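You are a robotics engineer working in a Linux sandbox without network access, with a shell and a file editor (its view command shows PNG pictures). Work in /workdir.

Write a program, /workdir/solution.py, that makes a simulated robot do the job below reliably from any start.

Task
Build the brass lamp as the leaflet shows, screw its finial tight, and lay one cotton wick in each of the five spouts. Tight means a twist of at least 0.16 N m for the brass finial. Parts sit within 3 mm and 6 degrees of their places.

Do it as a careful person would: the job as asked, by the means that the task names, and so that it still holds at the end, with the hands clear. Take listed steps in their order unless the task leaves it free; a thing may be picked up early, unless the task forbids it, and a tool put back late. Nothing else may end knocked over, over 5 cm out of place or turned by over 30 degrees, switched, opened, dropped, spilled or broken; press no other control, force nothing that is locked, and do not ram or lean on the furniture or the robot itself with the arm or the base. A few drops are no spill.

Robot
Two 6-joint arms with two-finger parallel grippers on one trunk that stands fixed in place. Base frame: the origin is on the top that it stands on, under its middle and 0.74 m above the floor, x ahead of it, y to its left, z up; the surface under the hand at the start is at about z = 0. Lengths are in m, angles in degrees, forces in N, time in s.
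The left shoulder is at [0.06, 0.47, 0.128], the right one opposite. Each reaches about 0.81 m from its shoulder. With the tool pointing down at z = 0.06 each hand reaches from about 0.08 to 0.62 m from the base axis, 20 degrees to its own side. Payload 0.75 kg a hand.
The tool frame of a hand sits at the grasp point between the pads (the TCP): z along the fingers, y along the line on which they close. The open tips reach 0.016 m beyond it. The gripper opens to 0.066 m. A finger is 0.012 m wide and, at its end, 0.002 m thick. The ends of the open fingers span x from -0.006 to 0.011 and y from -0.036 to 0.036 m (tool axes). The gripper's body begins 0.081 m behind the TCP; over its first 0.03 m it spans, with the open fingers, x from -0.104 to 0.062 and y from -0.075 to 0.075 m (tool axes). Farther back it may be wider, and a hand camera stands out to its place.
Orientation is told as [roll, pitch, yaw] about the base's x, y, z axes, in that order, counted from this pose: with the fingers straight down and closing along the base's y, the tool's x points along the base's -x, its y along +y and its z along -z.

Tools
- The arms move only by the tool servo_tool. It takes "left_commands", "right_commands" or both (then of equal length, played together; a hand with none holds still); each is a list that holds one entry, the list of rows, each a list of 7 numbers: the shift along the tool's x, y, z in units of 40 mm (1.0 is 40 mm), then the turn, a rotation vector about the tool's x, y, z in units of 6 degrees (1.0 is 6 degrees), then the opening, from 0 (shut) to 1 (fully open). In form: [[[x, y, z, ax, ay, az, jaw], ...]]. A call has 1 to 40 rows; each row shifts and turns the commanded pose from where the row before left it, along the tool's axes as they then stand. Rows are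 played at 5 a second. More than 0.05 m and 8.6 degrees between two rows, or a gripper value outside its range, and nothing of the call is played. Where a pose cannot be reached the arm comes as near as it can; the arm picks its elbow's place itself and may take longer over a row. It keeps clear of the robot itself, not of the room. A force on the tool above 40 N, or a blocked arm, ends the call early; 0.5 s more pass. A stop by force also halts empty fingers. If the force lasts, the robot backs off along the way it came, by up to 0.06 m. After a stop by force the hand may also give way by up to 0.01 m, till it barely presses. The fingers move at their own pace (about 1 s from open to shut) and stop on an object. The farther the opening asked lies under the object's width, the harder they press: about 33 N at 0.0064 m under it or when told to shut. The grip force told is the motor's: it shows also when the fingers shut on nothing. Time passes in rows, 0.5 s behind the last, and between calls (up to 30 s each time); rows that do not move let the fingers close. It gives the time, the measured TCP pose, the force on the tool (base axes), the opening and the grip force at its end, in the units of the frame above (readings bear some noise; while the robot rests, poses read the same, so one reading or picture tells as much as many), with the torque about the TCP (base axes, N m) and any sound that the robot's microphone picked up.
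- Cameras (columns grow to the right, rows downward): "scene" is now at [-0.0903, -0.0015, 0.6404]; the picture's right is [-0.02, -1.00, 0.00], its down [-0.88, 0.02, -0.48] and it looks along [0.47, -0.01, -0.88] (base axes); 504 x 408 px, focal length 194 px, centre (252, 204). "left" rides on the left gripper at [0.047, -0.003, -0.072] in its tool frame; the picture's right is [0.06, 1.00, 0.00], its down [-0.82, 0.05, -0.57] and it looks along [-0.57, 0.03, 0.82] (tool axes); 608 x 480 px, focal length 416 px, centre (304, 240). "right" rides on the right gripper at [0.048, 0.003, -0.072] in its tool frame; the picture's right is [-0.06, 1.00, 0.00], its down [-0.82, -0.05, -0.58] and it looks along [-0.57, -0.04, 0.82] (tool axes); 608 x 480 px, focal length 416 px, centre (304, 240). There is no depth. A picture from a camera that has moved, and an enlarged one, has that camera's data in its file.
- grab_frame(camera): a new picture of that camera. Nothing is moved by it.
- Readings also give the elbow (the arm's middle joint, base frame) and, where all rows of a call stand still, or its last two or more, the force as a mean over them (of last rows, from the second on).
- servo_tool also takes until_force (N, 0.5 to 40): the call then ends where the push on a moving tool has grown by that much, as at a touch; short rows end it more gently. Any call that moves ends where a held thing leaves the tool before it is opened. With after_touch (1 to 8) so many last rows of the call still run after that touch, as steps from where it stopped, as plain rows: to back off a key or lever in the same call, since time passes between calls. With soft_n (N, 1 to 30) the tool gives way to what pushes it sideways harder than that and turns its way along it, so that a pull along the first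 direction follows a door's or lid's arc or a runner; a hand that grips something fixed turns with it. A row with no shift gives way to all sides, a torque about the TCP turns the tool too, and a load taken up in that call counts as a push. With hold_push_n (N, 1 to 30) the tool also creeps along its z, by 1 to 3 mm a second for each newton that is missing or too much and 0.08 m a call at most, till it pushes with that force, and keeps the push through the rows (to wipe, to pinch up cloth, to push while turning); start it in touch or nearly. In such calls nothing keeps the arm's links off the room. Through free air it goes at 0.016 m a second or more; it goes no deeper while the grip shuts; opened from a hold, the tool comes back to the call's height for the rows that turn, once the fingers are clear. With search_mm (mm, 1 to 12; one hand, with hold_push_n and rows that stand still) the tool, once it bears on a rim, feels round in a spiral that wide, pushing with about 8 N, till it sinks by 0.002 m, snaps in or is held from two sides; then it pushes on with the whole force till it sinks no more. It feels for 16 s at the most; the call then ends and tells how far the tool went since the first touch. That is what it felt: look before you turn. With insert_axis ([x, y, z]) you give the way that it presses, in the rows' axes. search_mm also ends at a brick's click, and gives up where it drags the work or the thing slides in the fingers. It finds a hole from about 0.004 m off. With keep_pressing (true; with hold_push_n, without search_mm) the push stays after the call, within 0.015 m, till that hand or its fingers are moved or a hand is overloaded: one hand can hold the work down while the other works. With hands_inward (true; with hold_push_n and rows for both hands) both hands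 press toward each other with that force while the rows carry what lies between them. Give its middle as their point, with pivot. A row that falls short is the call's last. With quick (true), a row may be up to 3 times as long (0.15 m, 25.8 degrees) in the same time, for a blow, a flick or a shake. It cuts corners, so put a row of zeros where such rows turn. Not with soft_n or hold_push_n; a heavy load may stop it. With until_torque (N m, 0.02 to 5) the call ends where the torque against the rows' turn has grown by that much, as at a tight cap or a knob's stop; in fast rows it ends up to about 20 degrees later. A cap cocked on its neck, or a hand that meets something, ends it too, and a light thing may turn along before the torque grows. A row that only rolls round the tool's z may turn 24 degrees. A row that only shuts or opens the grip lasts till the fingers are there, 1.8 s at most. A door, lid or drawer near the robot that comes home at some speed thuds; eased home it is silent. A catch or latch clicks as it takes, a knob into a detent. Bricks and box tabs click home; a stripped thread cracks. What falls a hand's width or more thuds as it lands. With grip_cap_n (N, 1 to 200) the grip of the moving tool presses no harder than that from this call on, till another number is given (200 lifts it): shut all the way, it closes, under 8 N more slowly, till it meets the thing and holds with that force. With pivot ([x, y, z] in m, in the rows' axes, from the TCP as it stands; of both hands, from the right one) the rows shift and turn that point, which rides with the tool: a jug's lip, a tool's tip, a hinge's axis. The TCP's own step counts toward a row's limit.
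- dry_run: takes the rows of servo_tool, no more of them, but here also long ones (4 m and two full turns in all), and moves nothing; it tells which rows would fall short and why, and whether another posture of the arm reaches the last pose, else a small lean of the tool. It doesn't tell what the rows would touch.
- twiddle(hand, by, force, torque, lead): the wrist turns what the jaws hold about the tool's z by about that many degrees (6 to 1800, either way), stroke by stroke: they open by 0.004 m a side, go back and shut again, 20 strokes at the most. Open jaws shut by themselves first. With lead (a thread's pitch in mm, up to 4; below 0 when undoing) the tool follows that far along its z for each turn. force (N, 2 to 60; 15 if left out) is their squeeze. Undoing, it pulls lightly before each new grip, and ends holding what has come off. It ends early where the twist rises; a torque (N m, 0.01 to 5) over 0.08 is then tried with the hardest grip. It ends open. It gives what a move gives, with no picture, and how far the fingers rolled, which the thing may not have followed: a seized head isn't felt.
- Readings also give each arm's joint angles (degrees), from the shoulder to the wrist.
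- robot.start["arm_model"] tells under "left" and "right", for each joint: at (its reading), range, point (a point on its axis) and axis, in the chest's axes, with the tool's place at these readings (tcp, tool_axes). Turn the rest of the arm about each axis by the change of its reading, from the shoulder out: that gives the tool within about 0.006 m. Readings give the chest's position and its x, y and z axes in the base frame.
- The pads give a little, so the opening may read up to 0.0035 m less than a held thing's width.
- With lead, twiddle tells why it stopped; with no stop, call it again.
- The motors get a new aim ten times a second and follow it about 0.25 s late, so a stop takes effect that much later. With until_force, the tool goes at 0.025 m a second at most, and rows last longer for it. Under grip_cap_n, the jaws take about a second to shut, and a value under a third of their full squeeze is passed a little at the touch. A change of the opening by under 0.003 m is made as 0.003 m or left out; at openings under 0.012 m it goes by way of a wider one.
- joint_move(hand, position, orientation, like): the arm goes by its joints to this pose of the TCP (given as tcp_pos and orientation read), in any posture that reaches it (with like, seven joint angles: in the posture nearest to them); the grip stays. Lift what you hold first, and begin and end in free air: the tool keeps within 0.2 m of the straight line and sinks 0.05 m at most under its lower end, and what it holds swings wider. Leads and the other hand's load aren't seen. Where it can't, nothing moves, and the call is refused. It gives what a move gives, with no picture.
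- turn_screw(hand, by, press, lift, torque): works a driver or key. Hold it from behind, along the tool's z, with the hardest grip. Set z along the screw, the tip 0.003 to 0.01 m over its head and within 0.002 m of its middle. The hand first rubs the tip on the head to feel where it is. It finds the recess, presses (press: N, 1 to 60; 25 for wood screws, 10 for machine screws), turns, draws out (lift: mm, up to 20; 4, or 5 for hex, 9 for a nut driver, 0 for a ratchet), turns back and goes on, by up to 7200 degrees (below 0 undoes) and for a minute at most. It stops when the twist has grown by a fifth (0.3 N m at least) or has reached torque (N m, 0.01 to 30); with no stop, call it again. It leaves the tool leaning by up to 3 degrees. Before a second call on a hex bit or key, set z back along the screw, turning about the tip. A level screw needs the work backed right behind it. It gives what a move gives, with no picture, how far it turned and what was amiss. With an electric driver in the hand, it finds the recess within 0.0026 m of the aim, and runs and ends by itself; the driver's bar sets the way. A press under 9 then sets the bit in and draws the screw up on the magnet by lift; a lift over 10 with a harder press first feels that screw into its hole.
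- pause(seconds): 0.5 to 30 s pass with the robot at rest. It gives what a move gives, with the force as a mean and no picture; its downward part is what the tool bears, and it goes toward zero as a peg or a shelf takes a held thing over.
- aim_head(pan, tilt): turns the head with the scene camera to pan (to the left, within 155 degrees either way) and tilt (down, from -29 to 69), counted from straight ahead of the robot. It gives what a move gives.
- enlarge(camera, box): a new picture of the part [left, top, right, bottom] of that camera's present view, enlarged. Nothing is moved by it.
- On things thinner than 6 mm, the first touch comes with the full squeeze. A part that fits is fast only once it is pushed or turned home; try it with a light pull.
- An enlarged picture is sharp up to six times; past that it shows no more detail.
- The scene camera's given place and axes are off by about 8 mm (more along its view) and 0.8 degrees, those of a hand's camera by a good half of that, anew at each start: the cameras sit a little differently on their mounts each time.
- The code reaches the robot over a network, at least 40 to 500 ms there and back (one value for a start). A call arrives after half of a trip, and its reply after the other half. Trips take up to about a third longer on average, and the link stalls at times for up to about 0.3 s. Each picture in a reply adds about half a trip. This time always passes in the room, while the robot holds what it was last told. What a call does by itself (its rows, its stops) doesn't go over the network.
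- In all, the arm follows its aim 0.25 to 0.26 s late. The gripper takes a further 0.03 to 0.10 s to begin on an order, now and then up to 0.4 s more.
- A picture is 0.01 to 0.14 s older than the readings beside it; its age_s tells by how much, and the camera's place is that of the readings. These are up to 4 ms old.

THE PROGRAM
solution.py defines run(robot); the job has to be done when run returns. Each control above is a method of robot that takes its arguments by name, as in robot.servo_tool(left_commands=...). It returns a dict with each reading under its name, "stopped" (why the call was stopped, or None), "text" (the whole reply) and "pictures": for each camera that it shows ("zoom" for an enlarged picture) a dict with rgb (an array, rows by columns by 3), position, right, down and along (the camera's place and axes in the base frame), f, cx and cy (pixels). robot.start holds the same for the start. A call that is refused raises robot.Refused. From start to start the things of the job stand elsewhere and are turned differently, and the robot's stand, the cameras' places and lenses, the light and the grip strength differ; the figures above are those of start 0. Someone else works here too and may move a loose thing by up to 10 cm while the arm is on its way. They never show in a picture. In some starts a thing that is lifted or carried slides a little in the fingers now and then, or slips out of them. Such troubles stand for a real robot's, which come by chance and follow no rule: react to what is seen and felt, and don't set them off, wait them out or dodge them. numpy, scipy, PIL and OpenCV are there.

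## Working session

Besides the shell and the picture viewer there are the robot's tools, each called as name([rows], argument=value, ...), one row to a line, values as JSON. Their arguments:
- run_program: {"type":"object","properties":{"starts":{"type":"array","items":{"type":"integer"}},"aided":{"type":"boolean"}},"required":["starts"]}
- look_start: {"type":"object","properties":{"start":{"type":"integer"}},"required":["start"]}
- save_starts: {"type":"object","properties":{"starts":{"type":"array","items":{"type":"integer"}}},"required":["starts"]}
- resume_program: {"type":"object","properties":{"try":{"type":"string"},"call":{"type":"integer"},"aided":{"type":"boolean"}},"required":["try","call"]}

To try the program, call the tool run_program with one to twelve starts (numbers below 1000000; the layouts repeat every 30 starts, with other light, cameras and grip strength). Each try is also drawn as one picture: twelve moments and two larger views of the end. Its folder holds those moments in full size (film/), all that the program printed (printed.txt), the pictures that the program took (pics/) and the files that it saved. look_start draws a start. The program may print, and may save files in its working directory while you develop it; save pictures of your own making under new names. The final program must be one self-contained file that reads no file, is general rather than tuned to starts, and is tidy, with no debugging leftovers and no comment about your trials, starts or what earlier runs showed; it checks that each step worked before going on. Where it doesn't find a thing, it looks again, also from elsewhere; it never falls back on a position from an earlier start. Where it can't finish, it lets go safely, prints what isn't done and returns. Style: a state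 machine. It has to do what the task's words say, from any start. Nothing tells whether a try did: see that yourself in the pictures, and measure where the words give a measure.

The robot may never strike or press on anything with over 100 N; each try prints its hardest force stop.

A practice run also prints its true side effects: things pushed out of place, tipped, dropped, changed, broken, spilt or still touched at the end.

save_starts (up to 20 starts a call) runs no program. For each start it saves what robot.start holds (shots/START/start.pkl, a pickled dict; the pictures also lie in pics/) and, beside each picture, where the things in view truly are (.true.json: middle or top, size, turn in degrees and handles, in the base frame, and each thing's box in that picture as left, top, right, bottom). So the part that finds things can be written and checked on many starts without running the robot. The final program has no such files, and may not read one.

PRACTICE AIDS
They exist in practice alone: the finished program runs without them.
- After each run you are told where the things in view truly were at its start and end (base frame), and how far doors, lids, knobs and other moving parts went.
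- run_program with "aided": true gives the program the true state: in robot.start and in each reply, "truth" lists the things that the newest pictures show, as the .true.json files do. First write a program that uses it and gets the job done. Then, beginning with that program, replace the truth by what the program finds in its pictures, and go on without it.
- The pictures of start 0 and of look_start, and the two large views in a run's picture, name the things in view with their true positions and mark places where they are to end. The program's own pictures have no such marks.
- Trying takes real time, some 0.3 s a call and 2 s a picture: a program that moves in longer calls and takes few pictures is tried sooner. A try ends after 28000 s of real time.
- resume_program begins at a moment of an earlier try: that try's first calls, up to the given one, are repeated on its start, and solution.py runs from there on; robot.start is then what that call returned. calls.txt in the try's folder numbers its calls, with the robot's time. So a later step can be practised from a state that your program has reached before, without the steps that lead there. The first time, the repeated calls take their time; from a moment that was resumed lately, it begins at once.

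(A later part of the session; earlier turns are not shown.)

run_program(starts=[112,103,122,123,124,125,126,127,128,129,130,131], aided=false)

```text
start 112: the program ran to its end; ended at 1060 s after 488 calls; force stops 0; side effects: none; picture: runs/030_start112/film.png
truly, at the start (base frame, m): brass lamp foot middle [0.329, 0.103, 0.12], turned 95.0 degrees; brass bell piece middle [0.413, 0.356, 0.028], turned 177.0 degrees; brass large collar middle [0.257, 0.217, 0.018], turned 90.0 degrees; brass vase piece middle [0.438, 0.257, 0.035], turned 26.0 degrees; brass small collar middle [0.274, 0.355, 0.018], turned -111.0 degrees; brass stem bead middle [0.334, 0.329, 0.022], turned -46.0 degrees; brass flared piece middle [0.347, 0.216, 0.025], turned 90.0 degrees; brass top sleeve middle [0.173, -0.017, 0.009], turned -121.0 degrees; brass oil dish middle [0.401, -0.107, 0.025], turned -80.0 degrees; cotton wick middle [0.263, -0.027, 0.023], turned 0.0 degrees; cotton wick middle [0.263, -0.062, 0.023], turned 0.0 degrees; cotton wick middle [0.263, -0.097, 0.023], turned 0.0 degrees; cotton wick middle [0.263, -0.132, 0.023], turned 0.0 degrees; cotton wick middle [0.263, -0.167, 0.023], turned 0.0 degrees; brass finial middle [0.192, 0.117, 0.015], turned -76.0 degrees; red work board middle [0.348, 0.078, 0.01], turned -90.0 degrees
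truly, at the end (base frame, m): brass lamp foot middle [0.329, 0.102, 0.12], turned 95.0 degrees; brass bell piece middle [0.329, 0.102, 0.06], turned 138.0 degrees; brass large collar middle [0.329, 0.102, 0.081], turned 90.0 degrees; brass vase piece middle [0.329, 0.102, 0.109], turned -6.0 degrees; brass small collar middle [0.329, 0.103, 0.137], turned -121.0 degrees; brass top sleeve middle [0.329, 0.102, 0.209], turned -86.0 degrees; brass oil dish middle [0.333, 0.103, 0.2], turned 4.0 degrees; cotton wick middle [0.34, 0.147, 0.208], turned 75.0 degrees; cotton wick middle [0.375, 0.104, 0.208], turned 5.0 degrees; cotton wick middle [0.291, 0.127, 0.208], turned -33.0 degrees; cotton wick middle [0.345, 0.06, 0.208], turned -68.0 degrees; cotton wick middle [0.295, 0.073, 0.208], turned 39.0 degrees; brass finial middle [0.329, 0.102, 0.249], turned -179.0 degrees; shallow tiffin tin middle [0.382, -0.622, 0.023], turned 90.0 degrees; shallow tiffin tin middle [0.237, -0.622, 0.023], turned 90.0 degrees; orange t-shirt middle [0.63, -0.351, 0.036], its own corners (two of the hem, then the upper outer ends) [[0.709, -0.346, 0.005], [0.637, -0.355, 0.005], [0.581, -0.253, 0.005], [0.685, -0.428, 0.005]], the middle of its top edge [0.546, -0.328, 0.009], 20% lying open
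Setback: the stem bead isn't seen where it was
The lamp is built.

start 103: the program ran to its end; ended at 959 s after 559 calls; force stops 0; side effects: none; picture: runs/030_start103/film.png
truly, at the start (base frame, m): brass lamp foot middle [0.327, 0.028, 0.12], turned 90.0 degrees; brass bell piece middle [0.388, 0.3, 0.028], turned 125.0 degrees; brass large collar middle [0.18, 0.163, 0.018], turned -108.0 degrees; brass vase piece middle [0.395, 0.144, 0.035], turned 34.0 degrees; brass small collar middle [0.214, 0.279, 0.018], turned 87.0 degrees; brass stem bead middle [0.302, 0.253, 0.022], turned 90.0 degrees; brass flared piece middle [0.302, 0.166, 0.025], turned 90.0 degrees; brass top sleeve middle [0.139, 0.075, 0.011], turned -94.0 degrees; brass oil dish middle [0.355, -0.156, 0.025], turned -80.0 degrees; cotton wick middle [0.217, -0.077, 0.023], turned 0.0 degrees; cotton wick middle [0.217, -0.112, 0.023], turned 0.0 degrees; cotton wick middle [0.217, -0.147, 0.023], turned 0.0 degrees; cotton wick middle [0.217, -0.182, 0.023], turned 0.0 degrees; cotton wick middle [0.217, -0.217, 0.023], turned 0.0 degrees; brass finial middle [0.2, 0.017, 0.024], turned 153.0 degrees; red work board middle [0.302, 0.028, 0.01], turned -90.0 degrees
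truly, at the end (base frame, m): brass lamp foot middle [0.327, 0.028, 0.12], turned 90.0 degrees; brass bell piece middle [0.327, 0.028, 0.06], turned 76.0 degrees; brass large collar middle [0.326, 0.028, 0.081], turned -108.0 degrees; brass vase piece middle [0.326, 0.028, 0.109], turned 14.0 degrees; brass small collar middle [0.326, 0.028, 0.137], turned 45.0 degrees; brass top sleeve middle [0.327, 0.028, 0.209], turned -107.0 degrees; brass oil dish middle [0.327, 0.024, 0.2], turned -78.0 degrees; cotton wick middle [0.344, 0.069, 0.208], turned -115.0 degrees; cotton wick middle [0.372, 0.025, 0.208], turned -7.0 degrees; cotton wick middle [0.291, 0.06, 0.208], turned 137.0 degrees; cotton wick middle [0.334, -0.016, 0.208], turned 101.0 degrees; cotton wick middle [0.287, 0.007, 0.208], turned 29.0 degrees; brass finial middle [0.327, 0.028, 0.249], turned 102.0 degrees; orange t-shirt middle [0.58, -0.401, 0.036], its own corners (two of the hem, then the upper outer ends) [[0.659, -0.396, 0.005], [0.587, -0.405, 0.005], [0.531, -0.303, 0.005], [0.635, -0.478, 0.005]], the middle of its top edge [0.496, -0.378, 0.009], 20% lying open; laundry tub middle [0.583, -0.392, 0.035], turned -90.0 degrees; shallow tiffin tin middle [0.332, -0.672, 0.023], turned 90.0 degrees
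truly, parts that move: light switch rocker turns from -7 (shut) to 7 (open) degrees: 7 at the start, 7 to 7 on the way, 7 at the end
Setback: the left arm was stopped: stopped in row 4 (left hand): the held thing left the tool; the commanded pose is now the measured one
The lamp is built.

start 122: the program ran to its end; ended at 378 s after 176 calls; force stops 0; side effects: none; picture: runs/030_start122/film.png
truly, at the start (base frame, m): brass lamp foot middle [0.377, 0.028, 0.12], turned 90.0 degrees; brass bell piece middle [0.443, 0.276, 0.028], turned -45.0 degrees; brass large collar middle [0.253, 0.143, 0.018], turned 75.0 degrees; brass vase piece middle [0.437, 0.163, 0.035], turned 90.0 degrees; brass small collar middle [0.298, 0.264, 0.018], turned 63.0 degrees; brass stem bead middle [0.381, 0.207, 0.022], turned 45.0 degrees; brass flared piece middle [0.358, 0.139, 0.025], turned -171.0 degrees; brass top sleeve middle [0.259, 0.076, 0.021], turned 84.0 degrees; brass oil dish middle [0.405, -0.165, 0.025], turned 98.0 degrees; brass finial middle [0.195, -0.074, 0.015], turned -97.0 degrees; red work board middle [0.352, 0.028, 0.01], turned -90.0 degrees; brass lamp leaflet middle [0.615, 0.032, 0.133], turned -92.0 degrees
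truly, at the end (base frame, m): brass lamp foot middle [0.377, 0.028, 0.12], turned 90.0 degrees; brass bell piece middle [0.443, 0.276, 0.028], turned -45.0 degrees; brass large collar middle [0.253, 0.143, 0.018], turned 75.0 degrees; brass vase piece middle [0.437, 0.163, 0.035], turned 90.0 degrees; brass small collar middle [0.298, 0.264, 0.018], turned 63.0 degrees; brass stem bead middle [0.381, 0.207, 0.022], turned 45.0 degrees; brass flared piece middle [0.358, 0.139, 0.025], turned -171.0 degrees; brass top sleeve middle [0.259, 0.076, 0.021], turned 84.0 degrees; brass oil dish middle [0.405, -0.165, 0.025], turned 98.0 degrees; cotton wick middle [0.267, -0.077, 0.023], turned 0.0 degrees; cotton wick middle [0.267, -0.112, 0.023], turned 0.0 degrees; cotton wick middle [0.267, -0.147, 0.023], turned 0.0 degrees; cotton wick middle [0.267, -0.182, 0.023], turned 0.0 degrees; cotton wick middle [0.267, -0.217, 0.023], turned 0.0 degrees; brass finial middle [0.195, -0.074, 0.015], turned -97.0 degrees; orange t-shirt middle [0.63, -0.401, 0.036], its own corners (two of the hem, then the upper outer ends) [[0.709, -0.396, 0.005], [0.637, -0.405, 0.005], [0.581, -0.303, 0.005], [0.685, -0.478, 0.005]], the middle of its top edge [0.546, -0.378, 0.009], 20% lying open
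Setback: the right arm's views of the board don't agree
Setback: the right arm's views of the board don't agree
Setback: the right arm's views of the board don't agree
Setback: the right arm's views of the board don't agree
Setback: the right arm's views of the board don't agree
Setback: the right arm's views of the board don't agree
Setback: the right arm's views of the board don't agree
Not done: the bell piece isn't on the lamp; the large collar isn't on the lamp; the vase piece isn't on the lamp; the small collar isn't on the lamp; the stem bead isn't on the lamp; the flared piece isn't on the lamp; the oil dish isn't on the lamp; the top sleeve isn't on the lamp; the finial isn't on the lamp; the finial wasn't felt to be tight; 5 of the spouts have no wick in place.

start 123: the program ran to its end; ended at 717 s after 423 calls; force stops 0; side effects: none; picture: runs/030_start123/film.png
truly, at the start (base frame, m): brass lamp foot middle [0.378, -0.028, 0.12], turned 90.0 degrees; brass bell piece middle [0.406, 0.238, 0.028], turned -166.0 degrees; brass large collar middle [0.202, 0.122, 0.013], turned -88.0 degrees; brass vase piece middle [0.466, 0.12, 0.035], turned 7.0 degrees; brass small collar middle [0.263, 0.24, 0.018], turned -70.0 degrees; brass stem bead middle [0.285, 0.178, 0.022], turned -64.0 degrees; brass flared piece middle [0.376, 0.08, 0.025], turned 10.0 degrees; brass top sleeve middle [0.285, 0.067, 0.021], turned 96.0 degrees; brass oil dish middle [0.405, -0.213, 0.025], turned -80.0 degrees; cotton wick middle [0.268, -0.133, 0.023], turned 0.0 degrees; cotton wick middle [0.268, -0.168, 0.023], turned 0.0 degrees; cotton wick middle [0.268, -0.203, 0.023], turned 0.0 degrees; cotton wick middle [0.268, -0.238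, 0.023], turned 0.0 degrees; cotton wick middle [0.268, -0.273, 0.023], turned 0.0 degrees; brass finial middle [0.126, 0.025, 0.012], turned 7.0 degrees; red work board middle [0.353, -0.028, 0.01], turned -90.0 degrees
truly, at the end (base frame, m): brass lamp foot middle [0.378, -0.029, 0.12], turned 90.0 degrees; brass bell piece middle [0.379, -0.029, 0.06], turned 125.0 degrees; brass large collar middle [0.379, -0.03, 0.082], turned -17.0 degrees; brass vase piece middle [0.379, -0.03, 0.11], turned -76.0 degrees; brass small collar middle [0.379, -0.029, 0.138], turned -127.0 degrees; brass stem bead middle [0.378, -0.03, 0.153], turned -151.0 degrees; brass top sleeve middle [0.379, -0.029, 0.209], turned 14.0 degrees; brass oil dish middle [0.381, -0.033, 0.201], turned -65.0 degrees; cotton wick middle [0.268, -0.133, 0.023], turned 0.0 degrees; cotton wick middle [0.268, -0.168, 0.023], turned 0.0 degrees; cotton wick middle [0.268, -0.203, 0.023], turned 0.0 degrees; cotton wick middle [0.268, -0.238, 0.023], turned 0.0 degrees; cotton wick middle [0.268, -0.273, 0.023], turned 0.0 degrees; brass finial middle [0.344, -0.053, 0.218], turned 145.0 degrees; orange t-shirt middle [0.63, -0.451, 0.036], its own corners (two of the hem, then the upper outer ends) [[0.709, -0.447, 0.005], [0.637, -0.455, 0.005], [0.581, -0.353, 0.005], [0.685, -0.528, 0.005]], the middle of its top edge [0.546, -0.428, 0.009], 20% lying open; laundry tub middle [0.633, -0.442, 0.035], turned -90.0 degrees
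The large collar lies otherwise than planned for.
Setback: the finial isn't between the fingers
Setback: the finial isn't between the fingers
Setback: the finial isn't between the fingers
Setback: the finial isn't between the fingers
Setback: the finial isn't between the fingers
Setback: the finial isn't between the fingers
Setback: the finial isn't between the fingers
Not done: the finial wasn't felt to be tight; 5 of the spouts have no wick in place.

start 124: the program ran to its end; ended at 830 s after 455 calls; force stops 0; side effects: none; picture: runs/030_start124/film.png
truly, at the start (base frame, m): brass lamp foot middle [0.277, 0.078, 0.12], turned 90.0 degrees; brass bell piece middle [0.337, 0.303, 0.028], turned 90.0 degrees; brass large collar middle [0.128, 0.204, 0.018], turned 45.0 degrees; brass vase piece middle [0.373, 0.208, 0.035], turned 90.0 degrees; brass small collar middle [0.235, 0.3, 0.018], turned 161.0 degrees; brass stem bead middle [0.164, 0.352, 0.022], turned -172.0 degrees; brass flared piece middle [0.252, 0.216, 0.025], turned 90.0 degrees; brass top sleeve middle [0.097, 0.038, 0.009], turned -165.0 degrees; brass oil dish middle [0.305, -0.106, 0.025], turned -80.0 degrees; cotton wick middle [0.167, -0.027, 0.023], turned 0.0 degrees; cotton wick middle [0.167, -0.062, 0.023], turned 0.0 degrees; cotton wick middle [0.167, -0.097, 0.023], turned 0.0 degrees; cotton wick middle [0.167, -0.132, 0.023], turned 0.0 degrees; cotton wick middle [0.167, -0.167, 0.023], turned 0.0 degrees; brass finial middle [0.095, 0.153, 0.015], turned 75.0 degrees; brass lamp leaflet middle [0.516, 0.166, 0.133], turned -87.0 degrees
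truly, at the end (base frame, m): brass lamp foot middle [0.277, 0.077, 0.12], turned 90.0 degrees; brass bell piece middle [0.278, 0.076, 0.06], turned 50.0 degrees; brass large collar middle [0.277, 0.077, 0.081], turned 34.0 degrees; brass vase piece middle [0.277, 0.076, 0.109], turned 69.0 degrees; brass small collar middle [0.277, 0.077, 0.137], turned 118.0 degrees; brass top sleeve middle [0.277, 0.076, 0.209], turned -144.0 degrees; brass oil dish middle [0.282, 0.074, 0.2], turned -23.0 degrees; cotton wick middle [0.308, 0.108, 0.208], turned 49.0 degrees; cotton wick middle [0.255, 0.115, 0.208], turned -58.0 degrees; cotton wick middle [0.32, 0.058, 0.208], turned -24.0 degrees; cotton wick middle [0.232, 0.067, 0.208], turned 12.0 degrees; cotton wick middle [0.273, 0.03, 0.208], turned -95.0 degrees; brass finial middle [0.277, 0.077, 0.249], turned 80.0 degrees; orange t-shirt middle [0.53, -0.351, 0.036], its own corners (two of the hem, then the upper outer ends) [[0.609, -0.347, 0.005], [0.537, -0.355, 0.005], [0.481, -0.253, 0.005], [0.585, -0.428, 0.005]], the middle of its top edge [0.446, -0.328, 0.009], 20% lying open; laundry tub middle [0.533, -0.342, 0.035], turned -90.0 degrees; brass lamp leaflet middle [0.516, 0.166, 0.133], turned -87.0 degrees
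The lamp is built.

start 125: the program ran to its end; ended at 1268 s after 573 calls; force stops 0; side effects: none; picture: runs/030_start125/film.png
truly, at the start (base frame, m): brass lamp foot middle [0.377, -0.022, 0.12], turned 90.0 degrees; brass bell piece middle [0.448, 0.244, 0.028], turned 155.0 degrees; brass large collar middle [0.262, 0.118, 0.018], turned 90.0 degrees; brass vase piece middle [0.468, 0.081, 0.035], turned -171.0 degrees; brass small collar middle [0.226, 0.228, 0.018], turned -101.0 degrees; brass stem bead middle [0.345, 0.22, 0.022], turned 80.0 degrees; brass flared piece middle [0.393, 0.089, 0.025], turned 35.0 degrees; brass top sleeve middle [0.275, -0.002, 0.021], turned 81.0 degrees; brass oil dish middle [0.427, -0.176, 0.025], turned -179.0 degrees; brass finial middle [0.197, 0.041, 0.015], turned -121.0 degrees; red work board middle [0.352, -0.022, 0.01], turned -90.0 degrees; brass lamp leaflet middle [0.611, -0.018, 0.133], turned -90.0 degrees
truly, at the end (base frame, m): brass lamp foot middle [0.377, -0.023, 0.12], turned 89.0 degrees; brass bell piece middle [0.377, -0.024, 0.06], turned 95.0 degrees; brass large collar middle [0.377, -0.022, 0.081], turned 128.0 degrees; brass vase piece middle [0.378, -0.023, 0.109], turned 158.0 degrees; brass small collar middle [0.377, -0.023, 0.137], turned -177.0 degrees; brass top sleeve middle [0.377, -0.023, 0.209], turned 111.0 degrees; brass oil dish middle [0.373, -0.025, 0.2], turned -159.0 degrees; cotton wick middle [0.404, 0.015, 0.208], turned -123.0 degrees; cotton wick middle [0.423, -0.037, 0.208], turned -15.0 degrees; cotton wick middle [0.349, 0.013, 0.208], turned 130.0 degrees; cotton wick middle [0.379, -0.067, 0.208], turned 93.0 degrees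; cotton wick middle [0.336, -0.039, 0.208], turned 21.0 degrees; brass finial middle [0.377, -0.023, 0.249], turned 30.0 degrees; orange t-shirt middle [0.63, -0.451, 0.036], its own corners (two of the hem, then the upper outer ends) [[0.709, -0.447, 0.005], [0.637, -0.455, 0.005], [0.581, -0.353, 0.005], [0.685, -0.528, 0.005]], the middle of its top edge [0.546, -0.428, 0.009], 20% lying open; laundry tub middle [0.633, -0.442, 0.035], turned -90.0 degrees; shallow tiffin tin middle [0.382, -0.722, 0.023], turned 90.0 degrees
Setback: the right arm can't follow that path
Setback: the right arm can't follow that path
The lamp is built.

start 126: the program ran to its end; ended at 398 s after 223 calls; force stops 0; side effects: none; picture: runs/030_start126/film.png
truly, at the start (base frame, m): brass lamp foot middle [0.277, 0.078, 0.12], turned 90.0 degrees; brass bell piece middle [0.31, 0.326, 0.028], turned -103.0 degrees; brass large collar middle [0.153, 0.146, 0.018], turned -88.0 degrees; brass vase piece middle [0.37, 0.224, 0.035], turned -25.0 degrees; brass small collar middle [0.18, 0.229, 0.018], turned -21.0 degrees; brass stem bead middle [0.122, 0.329, 0.022], turned 103.0 degrees; brass flared piece middle [0.252, 0.216, 0.025], turned 90.0 degrees; brass top sleeve middle [0.097, 0.18, 0.009], turned 126.0 degrees; brass oil dish middle [0.305, -0.107, 0.025], turned -80.0 degrees; cotton wick middle [0.167, -0.027, 0.023], turned 0.0 degrees; cotton wick middle [0.167, -0.062, 0.023], turned 0.0 degrees; cotton wick middle [0.167, -0.097, 0.023], turned 0.0 degrees; cotton wick middle [0.167, -0.132, 0.023], turned 0.0 degrees; cotton wick middle [0.167, -0.167, 0.023], turned 0.0 degrees; brass finial middle [0.165, 0.023, 0.024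], turned -153.0 degrees; brass lamp leaflet middle [0.53, 0.066, 0.133], turned -90.0 degrees
truly, at the end (base frame, m): brass lamp foot middle [0.277, 0.078, 0.12], turned 90.0 degrees; brass bell piece middle [0.277, 0.077, 0.06], turned -125.0 degrees; brass large collar middle [0.276, 0.078, 0.082], turned -69.0 degrees; brass vase piece middle [0.277, 0.078, 0.11], turned -56.0 degrees; brass small collar middle [0.277, 0.078, 0.138], turned -30.0 degrees; brass stem bead middle [0.277, 0.078, 0.153], turned 23.0 degrees; brass flared piece middle [0.332, 0.201, 0.025], turned -162.0 degrees; brass top sleeve middle [0.097, 0.18, 0.009], turned 126.0 degrees; brass oil dish middle [0.305, -0.107, 0.025], turned -80.0 degrees; cotton wick middle [0.167, -0.027, 0.023], turned 0.0 degrees; cotton wick middle [0.167, -0.062, 0.023], turned 0.0 degrees; cotton wick middle [0.167, -0.097, 0.023], turned 0.0 degrees; cotton wick middle [0.167, -0.132, 0.023], turned 0.0 degrees; cotton wick middle [0.167, -0.167, 0.023], turned 0.0 degrees; brass finial middle [0.165, 0.023, 0.024], turned -153.0 degrees; orange t-shirt middle [0.53, -0.351, 0.036], its own corners (two of the hem, then the upper outer ends) [[0.609, -0.347, 0.005], [0.537, -0.355, 0.005], [0.481, -0.253, 0.005], [0.585, -0.428, 0.005]], the middle of its top edge [0.446, -0.328, 0.009], 20% lying open
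Setback: the left arm was stopped: stopped in row 8 (left hand): the held thing left the tool; the commanded pose is now the measured one
Setback: neither hand can take the flared piece
Setback: neither hand can take the flared piece
Setback: neither hand can take the flared piece
Setback: neither hand can take the flared piece
Setback: neither hand can take the flared piece
Setback: neither hand can take the flared piece
Not done: the flared piece isn't on the lamp; the oil dish isn't on the lamp; the top sleeve isn't on the lamp; the finial isn't on the lamp; the finial wasn't felt to be tight; 5 of the spouts have no wick in place.

start 127: the program ran to its end; ended at 1136 s after 548 calls; force stops 0; side effects: none; picture: runs/030_start127/film.png
truly, at the start (base frame, m): brass lamp foot middle [0.377, 0.078, 0.12], turned 90.0 degrees; brass bell piece middle [0.411, 0.333, 0.028], turned -175.0 degrees; brass large collar middle [0.262, 0.218, 0.018], turned 90.0 degrees; brass vase piece middle [0.437, 0.25, 0.035], turned 69.0 degrees; brass small collar middle [0.301, 0.317, 0.018], turned 102.0 degrees; brass stem bead middle [0.352, 0.303, 0.022], turned 90.0 degrees; brass flared piece middle [0.368, 0.204, 0.025], turned -73.0 degrees; brass top sleeve middle [0.179, 0.192, 0.009], turned 99.0 degrees; brass oil dish middle [0.405, -0.107, 0.025], turned -80.0 degrees; cotton wick middle [0.267, -0.027, 0.023], turned 0.0 degrees; cotton wick middle [0.267, -0.062, 0.023], turned 0.0 degrees; cotton wick middle [0.267, -0.097, 0.023], turned 0.0 degrees; cotton wick middle [0.267, -0.132, 0.023], turned 0.0 degrees; cotton wick middle [0.267, -0.167, 0.023], turned 0.0 degrees; brass finial middle [0.252, 0.006, 0.024], turned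 93.0 degrees; red work board middle [0.352, 0.078, 0.01], turned -90.0 degrees
truly, at the end (base frame, m): brass lamp foot middle [0.376, 0.079, 0.12], turned 89.0 degrees; brass bell piece middle [0.376, 0.08, 0.06], turned 157.0 degrees; brass large collar middle [0.375, 0.08, 0.081], turned 65.0 degrees; brass vase piece middle [0.376, 0.079, 0.109], turned 21.0 degrees; brass small collar middle [0.376, 0.079, 0.137], turned 51.0 degrees; brass top sleeve middle [0.375, 0.079, 0.209], turned 114.0 degrees; brass oil dish middle [0.38, 0.078, 0.2], turned -16.0 degrees; cotton wick middle [0.401, 0.117, 0.208], turned 56.0 degrees; cotton wick middle [0.348, 0.117, 0.208], turned -53.0 degrees; cotton wick middle [0.418, 0.068, 0.208], turned -16.0 degrees; cotton wick middle [0.333, 0.066, 0.208], turned 23.0 degrees; cotton wick middle [0.377, 0.036, 0.208], turned 93.0 degrees; brass finial middle [0.376, 0.079, 0.249], turned -33.0 degrees; shallow tiffin tin middle [0.382, -0.622, 0.023], turned 90.0 degrees; orange t-shirt middle [0.63, -0.351, 0.036], its own corners (two of the hem, then the upper outer ends) [[0.709, -0.347, 0.005], [0.637, -0.355, 0.005], [0.581, -0.253, 0.005], [0.685, -0.428, 0.005]], the middle of its top edge [0.546, -0.328, 0.009], 20% lying open; shallow tiffin tin middle [0.237, -0.622, 0.023], turned 90.0 degrees
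Setback: the wick doesn't get into its spout
The lamp is built.

start 128: the program ran to its end; ended at 871 s after 458 calls; force stops 0; side effects: none; picture: runs/030_start128/film.png
truly, at the start (base frame, m): brass lamp foot middle [0.277, 0.078, 0.12], turned 90.0 degrees; brass bell piece middle [0.369, 0.346, 0.028], turned 68.0 degrees; brass large collar middle [0.155, 0.198, 0.018], turned 176.0 degrees; brass vase piece middle [0.347, 0.202, 0.035], turned -103.0 degrees; brass small collar middle [0.127, 0.326, 0.018], turned 34.0 degrees; brass stem bead middle [0.263, 0.338, 0.022], turned -154.0 degrees; brass flared piece middle [0.249, 0.194, 0.025], turned -55.0 degrees; brass top sleeve middle [0.177, 0.053, 0.021], turned -92.0 degrees; brass oil dish middle [0.305, -0.106, 0.025], turned -80.0 degrees; cotton wick middle [0.167, -0.027, 0.023], turned 0.0 degrees; cotton wick middle [0.167, -0.062, 0.023], turned 0.0 degrees; cotton wick middle [0.167, -0.097, 0.023], turned 0.0 degrees; cotton wick middle [0.167, -0.132, 0.023], turned 0.0 degrees; cotton wick middle [0.167, -0.167, 0.023], turned 0.0 degrees; brass finial middle [0.043, 0.138, 0.012], turned -158.0 degrees; brass lamp leaflet middle [0.516, 0.082, 0.133], turned -90.0 degrees
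truly, at the end (base frame, m): brass lamp foot middle [0.276, 0.078, 0.12], turned 89.0 degrees; brass bell piece middle [0.275, 0.078, 0.06], turned 35.0 degrees; brass large collar middle [0.275, 0.078, 0.081], turned -176.0 degrees; brass vase piece middle [0.275, 0.078, 0.109], turned -123.0 degrees; brass top sleeve middle [0.276, 0.077, 0.209], turned -145.0 degrees; brass oil dish middle [0.279, 0.076, 0.2], turned -28.0 degrees; cotton wick middle [0.308, 0.108, 0.208], turned 44.0 degrees; cotton wick middle [0.256, 0.12, 0.208], turned -65.0 degrees; cotton wick middle [0.316, 0.057, 0.208], turned -27.0 degrees; cotton wick middle [0.229, 0.072, 0.208], turned 9.0 degrees; cotton wick middle [0.267, 0.032, 0.208], turned 80.0 degrees; brass finial middle [0.276, 0.078, 0.249], turned -118.0 degrees; orange t-shirt middle [0.53, -0.351, 0.036], its own corners (two of the hem, then the upper outer ends) [[0.609, -0.347, 0.005], [0.537, -0.355, 0.005], [0.481, -0.253, 0.005], [0.585, -0.428, 0.005]], the middle of its top edge [0.446, -0.328, 0.009], 20% lying open; laundry tub middle [0.533, -0.342, 0.035], turned -90.0 degrees; shallow tiffin tin middle [0.282, -0.622, 0.023], turned 90.0 degrees; brass lamp leaflet middle [0.516, 0.082, 0.133], turned -90.0 degrees
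The lamp is built.

start 129: the program ran to its end; ended at 898 s after 490 calls; force stops 0; side effects: none; picture: runs/030_start129/film.png
truly, at the start (base frame, m): brass lamp foot middle [0.315, -0.039, 0.12], turned -93.0 degrees; brass bell piece middle [0.365, 0.209, 0.028], turned -147.0 degrees; brass large collar middle [0.168, 0.107, 0.018], turned 47.0 degrees; brass vase piece middle [0.373, 0.131, 0.035], turned 11.0 degrees; brass small collar middle [0.2, 0.241, 0.018], turned -97.0 degrees; brass stem bead middle [0.267, 0.171, 0.022], turned 54.0 degrees; brass flared piece middle [0.302, 0.116, 0.025], turned 90.0 degrees; brass top sleeve middle [0.174, 0.042, 0.021], turned -160.0 degrees; brass oil dish middle [0.355, -0.207, 0.025], turned -80.0 degrees; cotton wick middle [0.217, -0.127, 0.023], turned 0.0 degrees; cotton wick middle [0.217, -0.162, 0.023], turned 0.0 degrees; cotton wick middle [0.217, -0.197, 0.023], turned 0.0 degrees; cotton wick middle [0.217, -0.232, 0.023], turned 0.0 degrees; cotton wick middle [0.217, -0.267, 0.023], turned 0.0 degrees; brass finial middle [0.191, -0.074, 0.024], turned 166.0 degrees; red work board middle [0.302, -0.022, 0.01], turned -90.0 degrees
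truly, at the end (base frame, m): brass lamp foot middle [0.315, -0.04, 0.12], turned -93.0 degrees; brass bell piece middle [0.315, -0.039, 0.06], turned -179.0 degrees; brass large collar middle [0.315, -0.04, 0.081], turned 44.0 degrees; brass vase piece middle [0.314, -0.04, 0.109], turned -78.0 degrees; brass small collar middle [0.314, -0.04, 0.137], turned -159.0 degrees; brass stem bead middle [0.314, -0.04, 0.153], turned 2.0 degrees; brass flared piece middle [0.314, -0.04, 0.175], turned 6.0 degrees; brass top sleeve middle [0.314, -0.041, 0.209], turned 140.0 degrees; brass oil dish middle [0.317, -0.044, 0.2], turned -49.0 degrees; cotton wick middle [0.311, 0.006, 0.208], turned -85.0 degrees; cotton wick middle [0.355, -0.022, 0.208], turned -157.0 degrees; cotton wick middle [0.27, -0.03, 0.208], turned -14.0 degrees; cotton wick middle [0.345, -0.075, 0.208], turned -49.0 degrees; cotton wick middle [0.291, -0.079, 0.208], turned 59.0 degrees; brass finial middle [0.315, -0.04, 0.249], turned 46.0 degrees; orange t-shirt middle [0.58, -0.451, 0.036], its own corners (two of the hem, then the upper outer ends) [[0.659, -0.447, 0.005], [0.587, -0.455, 0.005], [0.531, -0.353, 0.005], [0.635, -0.528, 0.005]], the middle of its top edge [0.496, -0.428, 0.009], 20% lying open
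truly, parts that move: light switch rocker turns from -7 (shut) to 7 (open) degrees: 7 at the start, 7 to 7 on the way, 7 at the end
The lamp is built.

start 130: the program ran to its end; ended at 833 s after 431 calls; force stops 0; side effects: none; picture: runs/030_start130/film.png
truly, at the start (base frame, m): brass lamp foot middle [0.312, 0.091, 0.12], turned 169.0 degrees; brass bell piece middle [0.424, 0.352, 0.028], turned 139.0 degrees; brass large collar middle [0.213, 0.227, 0.018], turned 90.0 degrees; brass vase piece middle [0.419, 0.192, 0.035], turned -91.0 degrees; brass small collar middle [0.188, 0.29, 0.018], turned 179.0 degrees; brass stem bead middle [0.274, 0.351, 0.022], turned -125.0 degrees; brass flared piece middle [0.337, 0.207, 0.025], turned 19.0 degrees; brass top sleeve middle [0.199, 0.142, 0.021], turned 30.0 degrees; brass oil dish middle [0.357, -0.097, 0.025], turned -80.0 degrees; cotton wick middle [0.219, -0.018, 0.023], turned 0.0 degrees; cotton wick middle [0.219, -0.053, 0.023], turned 0.0 degrees; cotton wick middle [0.219, -0.123, 0.023], turned 0.0 degrees; cotton wick middle [0.219, -0.158, 0.023], turned 0.0 degrees; brass finial middle [0.138, 0.204, 0.012], turned -17.0 degrees; red work board middle [0.304, 0.087, 0.01], turned -90.0 degrees; brass lamp leaflet middle [0.562, 0.082, 0.133], turned -88.0 degrees
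truly, at the end (base frame, m): brass lamp foot middle [0.312, 0.09, 0.12], turned 169.0 degrees; brass bell piece middle [0.313, 0.09, 0.06], turned 109.0 degrees; brass large collar middle [0.312, 0.09, 0.081], turned 67.0 degrees; brass vase piece middle [0.312, 0.091, 0.109], turned -109.0 degrees; brass small collar middle [0.312, 0.091, 0.137], turned -162.0 degrees; brass top sleeve middle [0.313, 0.091, 0.209], turned 35.0 degrees; brass oil dish middle [0.315, 0.088, 0.2], turned -47.0 degrees; cotton wick middle [0.306, 0.137, 0.208], turned 97.0 degrees; cotton wick middle [0.353, 0.111, 0.208], turned 25.0 degrees; cotton wick middle [0.268, 0.1, 0.208], turned -10.0 degrees; cotton wick middle [0.343, 0.058, 0.208], turned -47.0 degrees; cotton wick middle [0.289, 0.051, 0.208], turned 61.0 degrees; brass finial middle [0.312, 0.09, 0.249], turned -68.0 degrees; orange t-shirt middle [0.58, -0.351, 0.036], its own corners (two of the hem, then the upper outer ends) [[0.659, -0.346, 0.005], [0.587, -0.355, 0.005], [0.531, -0.253, 0.005], [0.635, -0.428, 0.005]], the middle of its top edge [0.496, -0.328, 0.009], 20% lying open; shallow tiffin tin middle [0.332, -0.622, 0.023], turned 90.0 degrees; laundry tub middle [0.583, -0.342, 0.035], turned -90.0 degrees
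Setback: the left arm was stopped: stopped in row 5 (left hand): the held thing left the tool; the commanded pose is now the measured one
The lamp is built.

start 131: the program ran to its end; ended at 1075 s after 553 calls; force stops 0; side effects: none; picture: runs/030_start131/film.png
truly, at the start (base frame, m): brass lamp foot middle [0.377, 0.028, 0.12], turned 90.0 degrees; brass bell piece middle [0.396, 0.295, 0.028], turned -54.0 degrees; brass large collar middle [0.224, 0.175, 0.018], turned -62.0 degrees; brass vase piece middle [0.467, 0.162, 0.035], turned 175.0 degrees; brass small collar middle [0.26, 0.273, 0.018], turned 153.0 degrees; brass stem bead middle [0.326, 0.27, 0.022], turned -145.0 degrees; brass flared piece middle [0.342, 0.144, 0.025], turned -153.0 degrees; brass top sleeve middle [0.281, -0.021, 0.021], turned -129.0 degrees; brass oil dish middle [0.412, -0.168, 0.025], turned 21.0 degrees; cotton wick middle [0.267, -0.182, 0.023], turned 0.0 degrees; cotton wick middle [0.267, -0.217, 0.023], turned 0.0 degrees; brass finial middle [0.23, -0.018, 0.024], turned -73.0 degrees; red work board middle [0.352, 0.028, 0.01], turned -90.0 degrees; brass lamp leaflet middle [0.623, 0.005, 0.133], turned -91.0 degrees
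truly, at the end (base frame, m): brass lamp foot middle [0.377, 0.029, 0.12], turned 87.0 degrees; brass bell piece middle [0.377, 0.028, 0.06], turned -58.0 degrees; brass large collar middle [0.377, 0.029, 0.081], turned -93.0 degrees; brass vase piece middle [0.377, 0.028, 0.109], turned 139.0 degrees; brass small collar middle [0.377, 0.028, 0.137], turned 95.0 degrees; brass top sleeve middle [0.377, 0.028, 0.209], turned -91.0 degrees; brass oil dish middle [0.378, 0.033, 0.2], turned 73.0 degrees; cotton wick middle [0.389, 0.07, 0.208], turned -106.0 degrees; cotton wick middle [0.424, 0.03, 0.208], turned 3.0 degrees; cotton wick middle [0.339, 0.055, 0.208], turned -34.0 degrees; cotton wick middle [0.393, -0.015, 0.208], turned -72.0 degrees; cotton wick middle [0.34, 0.002, 0.208], turned 36.0 degrees; brass finial middle [0.377, 0.029, 0.249], turned 141.0 degrees; orange t-shirt middle [0.63, -0.401, 0.036], its own corners (two of the hem, then the upper outer ends) [[0.709, -0.397, 0.005], [0.637, -0.405, 0.005], [0.581, -0.303, 0.005], [0.685, -0.478, 0.005]], the middle of its top edge [0.546, -0.378, 0.009], 20% lying open; laundry tub middle [0.633, -0.392, 0.035], turned -90.0 degrees; shallow tiffin tin middle [0.382, -0.672, 0.023], turned 90.0 degrees
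Setback: the bell piece isn't seen where it was
Setback: the left arm was stopped: stopped in row 5 (left hand): the held thing left the tool; the commanded pose is now the measured one
The top sleeve lies otherwise than planned for.
The lamp is built.
```

```bash
cd /workdir; for n in 122 123 126; do echo == $n; wc -l runs/030_start$n/calls.txt; ls runs/030_start$n/pics | wc -l; done; cat src/h_rig.py | grep -v "# dev" | sed -n 1,135p; ls -la --time-style=full-iso runs/030_*/film.png | awk '{print $7,$9}'
```

```text
== 122
176 runs/030_start122/calls.txt
164
== 123
423 runs/030_start123/calls.txt
232
== 126
223 runs/030_start126/calls.txt
148
# ---------------------------------------------------------------------------- the robot

class Rig:
    """The two arms and three cameras, and the moves and looks that the steps share."""

    def __init__(self, robot):
        self.robot = robot
        self.arms = {name: Arm(robot, name) for name in ("left", "right")}
        self.lenses = {name: Picture(data) for name, data in robot.start["pictures"].items()}
        self.head = self.world = None
        self.room, self.random = 0.035, np.random.default_rng(0)

    def other(self, arm):
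        return self.arms["left" if arm.name == "right" else "right"]

    def look(self, camera, target=None, half=0.0):
        """A new picture; with a target, enlarged to show that far round it."""
        arm = self.arms.get(camera)
        if target is None:
            picture = Picture(self.robot.grab_frame(camera=camera)["pictures"][camera])
        else:
            lens = self.lenses[camera]
            lens.pose = arm.calibration.camera(arm.q) if arm else self.head
            reach = lens.size * np.clip(half * lens.scale(target) / lens.size[1], 1 / 12, 0.5)
            middle = np.clip(lens.project(target), reach, lens.size - reach)
            box = np.rint([*(middle - reach), *(middle + reach)]).astype(int).tolist()
            picture = Picture(self.robot.enlarge(camera=camera, box=box)["pictures"]["zoom"])
        if arm:
            arm.q = arm.linkage.inverse(picture.told @ arm.calibration.told_mount.inverse())
            picture.pose = arm.calibration.camera(arm.q)
        elif self.head:
            picture.pose = self.head
        return picture

    def travel(self, arm, goal, speed=0.04):
        """Takes the arm to these joint angles, moving the other one away if it is in the way."""
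        if not arm.linkage.allows(goal, 0):
            raise Setback(f"the {arm.name} arm can't reach there")
        arm.regain_track()
        if np.abs(goal - arm.q).max() < 0.5 * DEG:
            return
        other = self.other(arm)
        for room in (self.room, self.room / 2, self.room / 4):
            for make_way in (False, True):
                others = arm_balls(other, other.q, other.width, other.held)
                blocked = ball_gaps(arm_balls(arm, goal, arm.jaw, arm.held), others).min() < 0.01
                if (make_way or blocked) and not other.held and not arm.parking:
                    self.park(other)
                    others = arm_balls(other, other.q, other.width)
                route = plan_route(self.world, arm, goal, others, room, self.random)
                if route is not None:
                    arm.follow(arm.timed(route, speed), still=1)
                    miss = arm.pose.minus(arm.calibration.tool(goal))
                    arm.tracked = norm(miss[:3]) < 0.02 and norm(miss[3:]) < 5 * DEG
                    if not arm.tracked:
                        raise Setback(f"the {arm.name} arm didn't arrive")
                    return
        arm.shunned.append(goal)
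        raise Setback(f"the {arm.name} arm finds no free way")

    def park(self, arm):
        """Puts the hand high up on its own side, out of the head camera's view of the board."""
        arm.parking = True
        try:
            self.travel(arm, np.radians([-10 * arm.side, -20, 100, 0, 80, 0]))
        finally:
            arm.parking = False

    def clear_hands(self):
        for arm in self.arms.values():
            self.park(arm)

    def find_board(self):
        for tilt in (None, 60, 69, 50):
            if tilt:
                self.robot.aim_head(pan=0, tilt=tilt)
            self.head = None
            picture = self.look("scene")
            board = find_board(picture)
            if board:
                board = self.world.board if self.world and self.world.foot else board
                fit = sight_board(picture, board, (0.01, 1 * DEG), (12, 6, 3, 2))
                if fit.support > 0.4:
                    self.head = corrected_camera(picture, fit)
                    return board
        raise Setback("the work board isn't in sight")

    def calibrate(self, arm):
        """Finds where the hand and its camera truly are, from the fingers and the board's edges."""
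        calibration = arm.calibration = Calibration(arm.linkage, arm.calibration.told_mount)
        views = []

        def sight(q, picture, sure):
            picture.pose = calibration.camera(q)
            fit = sight_board(picture, self.world.board, *(
                ((0.004, 1 * DEG), (15, 6, 3)) if sure else ((0.012, 3 * DEG), (60, 25, 8, 4, 3))))
            if fit.support * fit.count > 15:
                calibration.add_board(q, picture, fit)

        for goal in plan_calibration(self.world, arm, self.random):
            try:
                self.travel(arm, goal)
            except Setback as setback:
                continue
            picture = self.look(arm.name)
            picture.pose = calibration.mount
            eye = Pose(picture.pose.p, np.eye(3))
            fit = fit_outline(lambda picture, pose: finger_outline(picture, pose @ eye.inverse(), arm.width),
                              [picture], eye, spread(0.006, 0.8 * DEG), (40, 20, 8, 4, 3), trust=4)
            if fit.support > 0.4:
                calibration.add_fingers(picture, fit)
                calibration.solve()
            views.append((arm.q, picture))
            sight(*views[-1], len(calibration.sightings) > 3)
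            calibration.solve()
        for _ in range(2):
            calibration.sightings = []
            for view in views:
                sight(*view, True)
            misfits = calibration.solve()
        if (np.sum(misfits < 6) < 5 or not calibration.finger_sightings
                or np.abs(calibration.values / calibration.DOUBT).max() > 8):
            calibration.set(np.zeros(18))
            raise Setback(f"the {arm.name} arm's views of the board don't agree")
        arm.calibrated = True

    def hand_screen(self, *arms):
        """The hands as balls that may hide things from a camera, less the camera's own housing."""
        return np.vstack([moved_balls(arm.pose, hand_balls(arm.width)) for arm in arms])


00:00:00.000000000 runs/030_start103/film.png
00:00:00.000000000 runs/030_start112/film.png
00:00:00.000000000 runs/030_start122/film.png
00:00:00.000000000 runs/030_start123/film.png
00:00:00.000000000 runs/030_start124/film.png
00:00:00.000000000 runs/030_start125/film.png
00:00:00.000000000 runs/030_start126/film.png
00:00:00.000000000 runs/030_start127/film.png
00:00:00.000000000 runs/030_start128/film.png
00:00:00.000000000 runs/030_start129/film.png
00:00:00.000000000 runs/030_start130/film.png
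00:00:00.000000000 runs/030_start131/film.png
```

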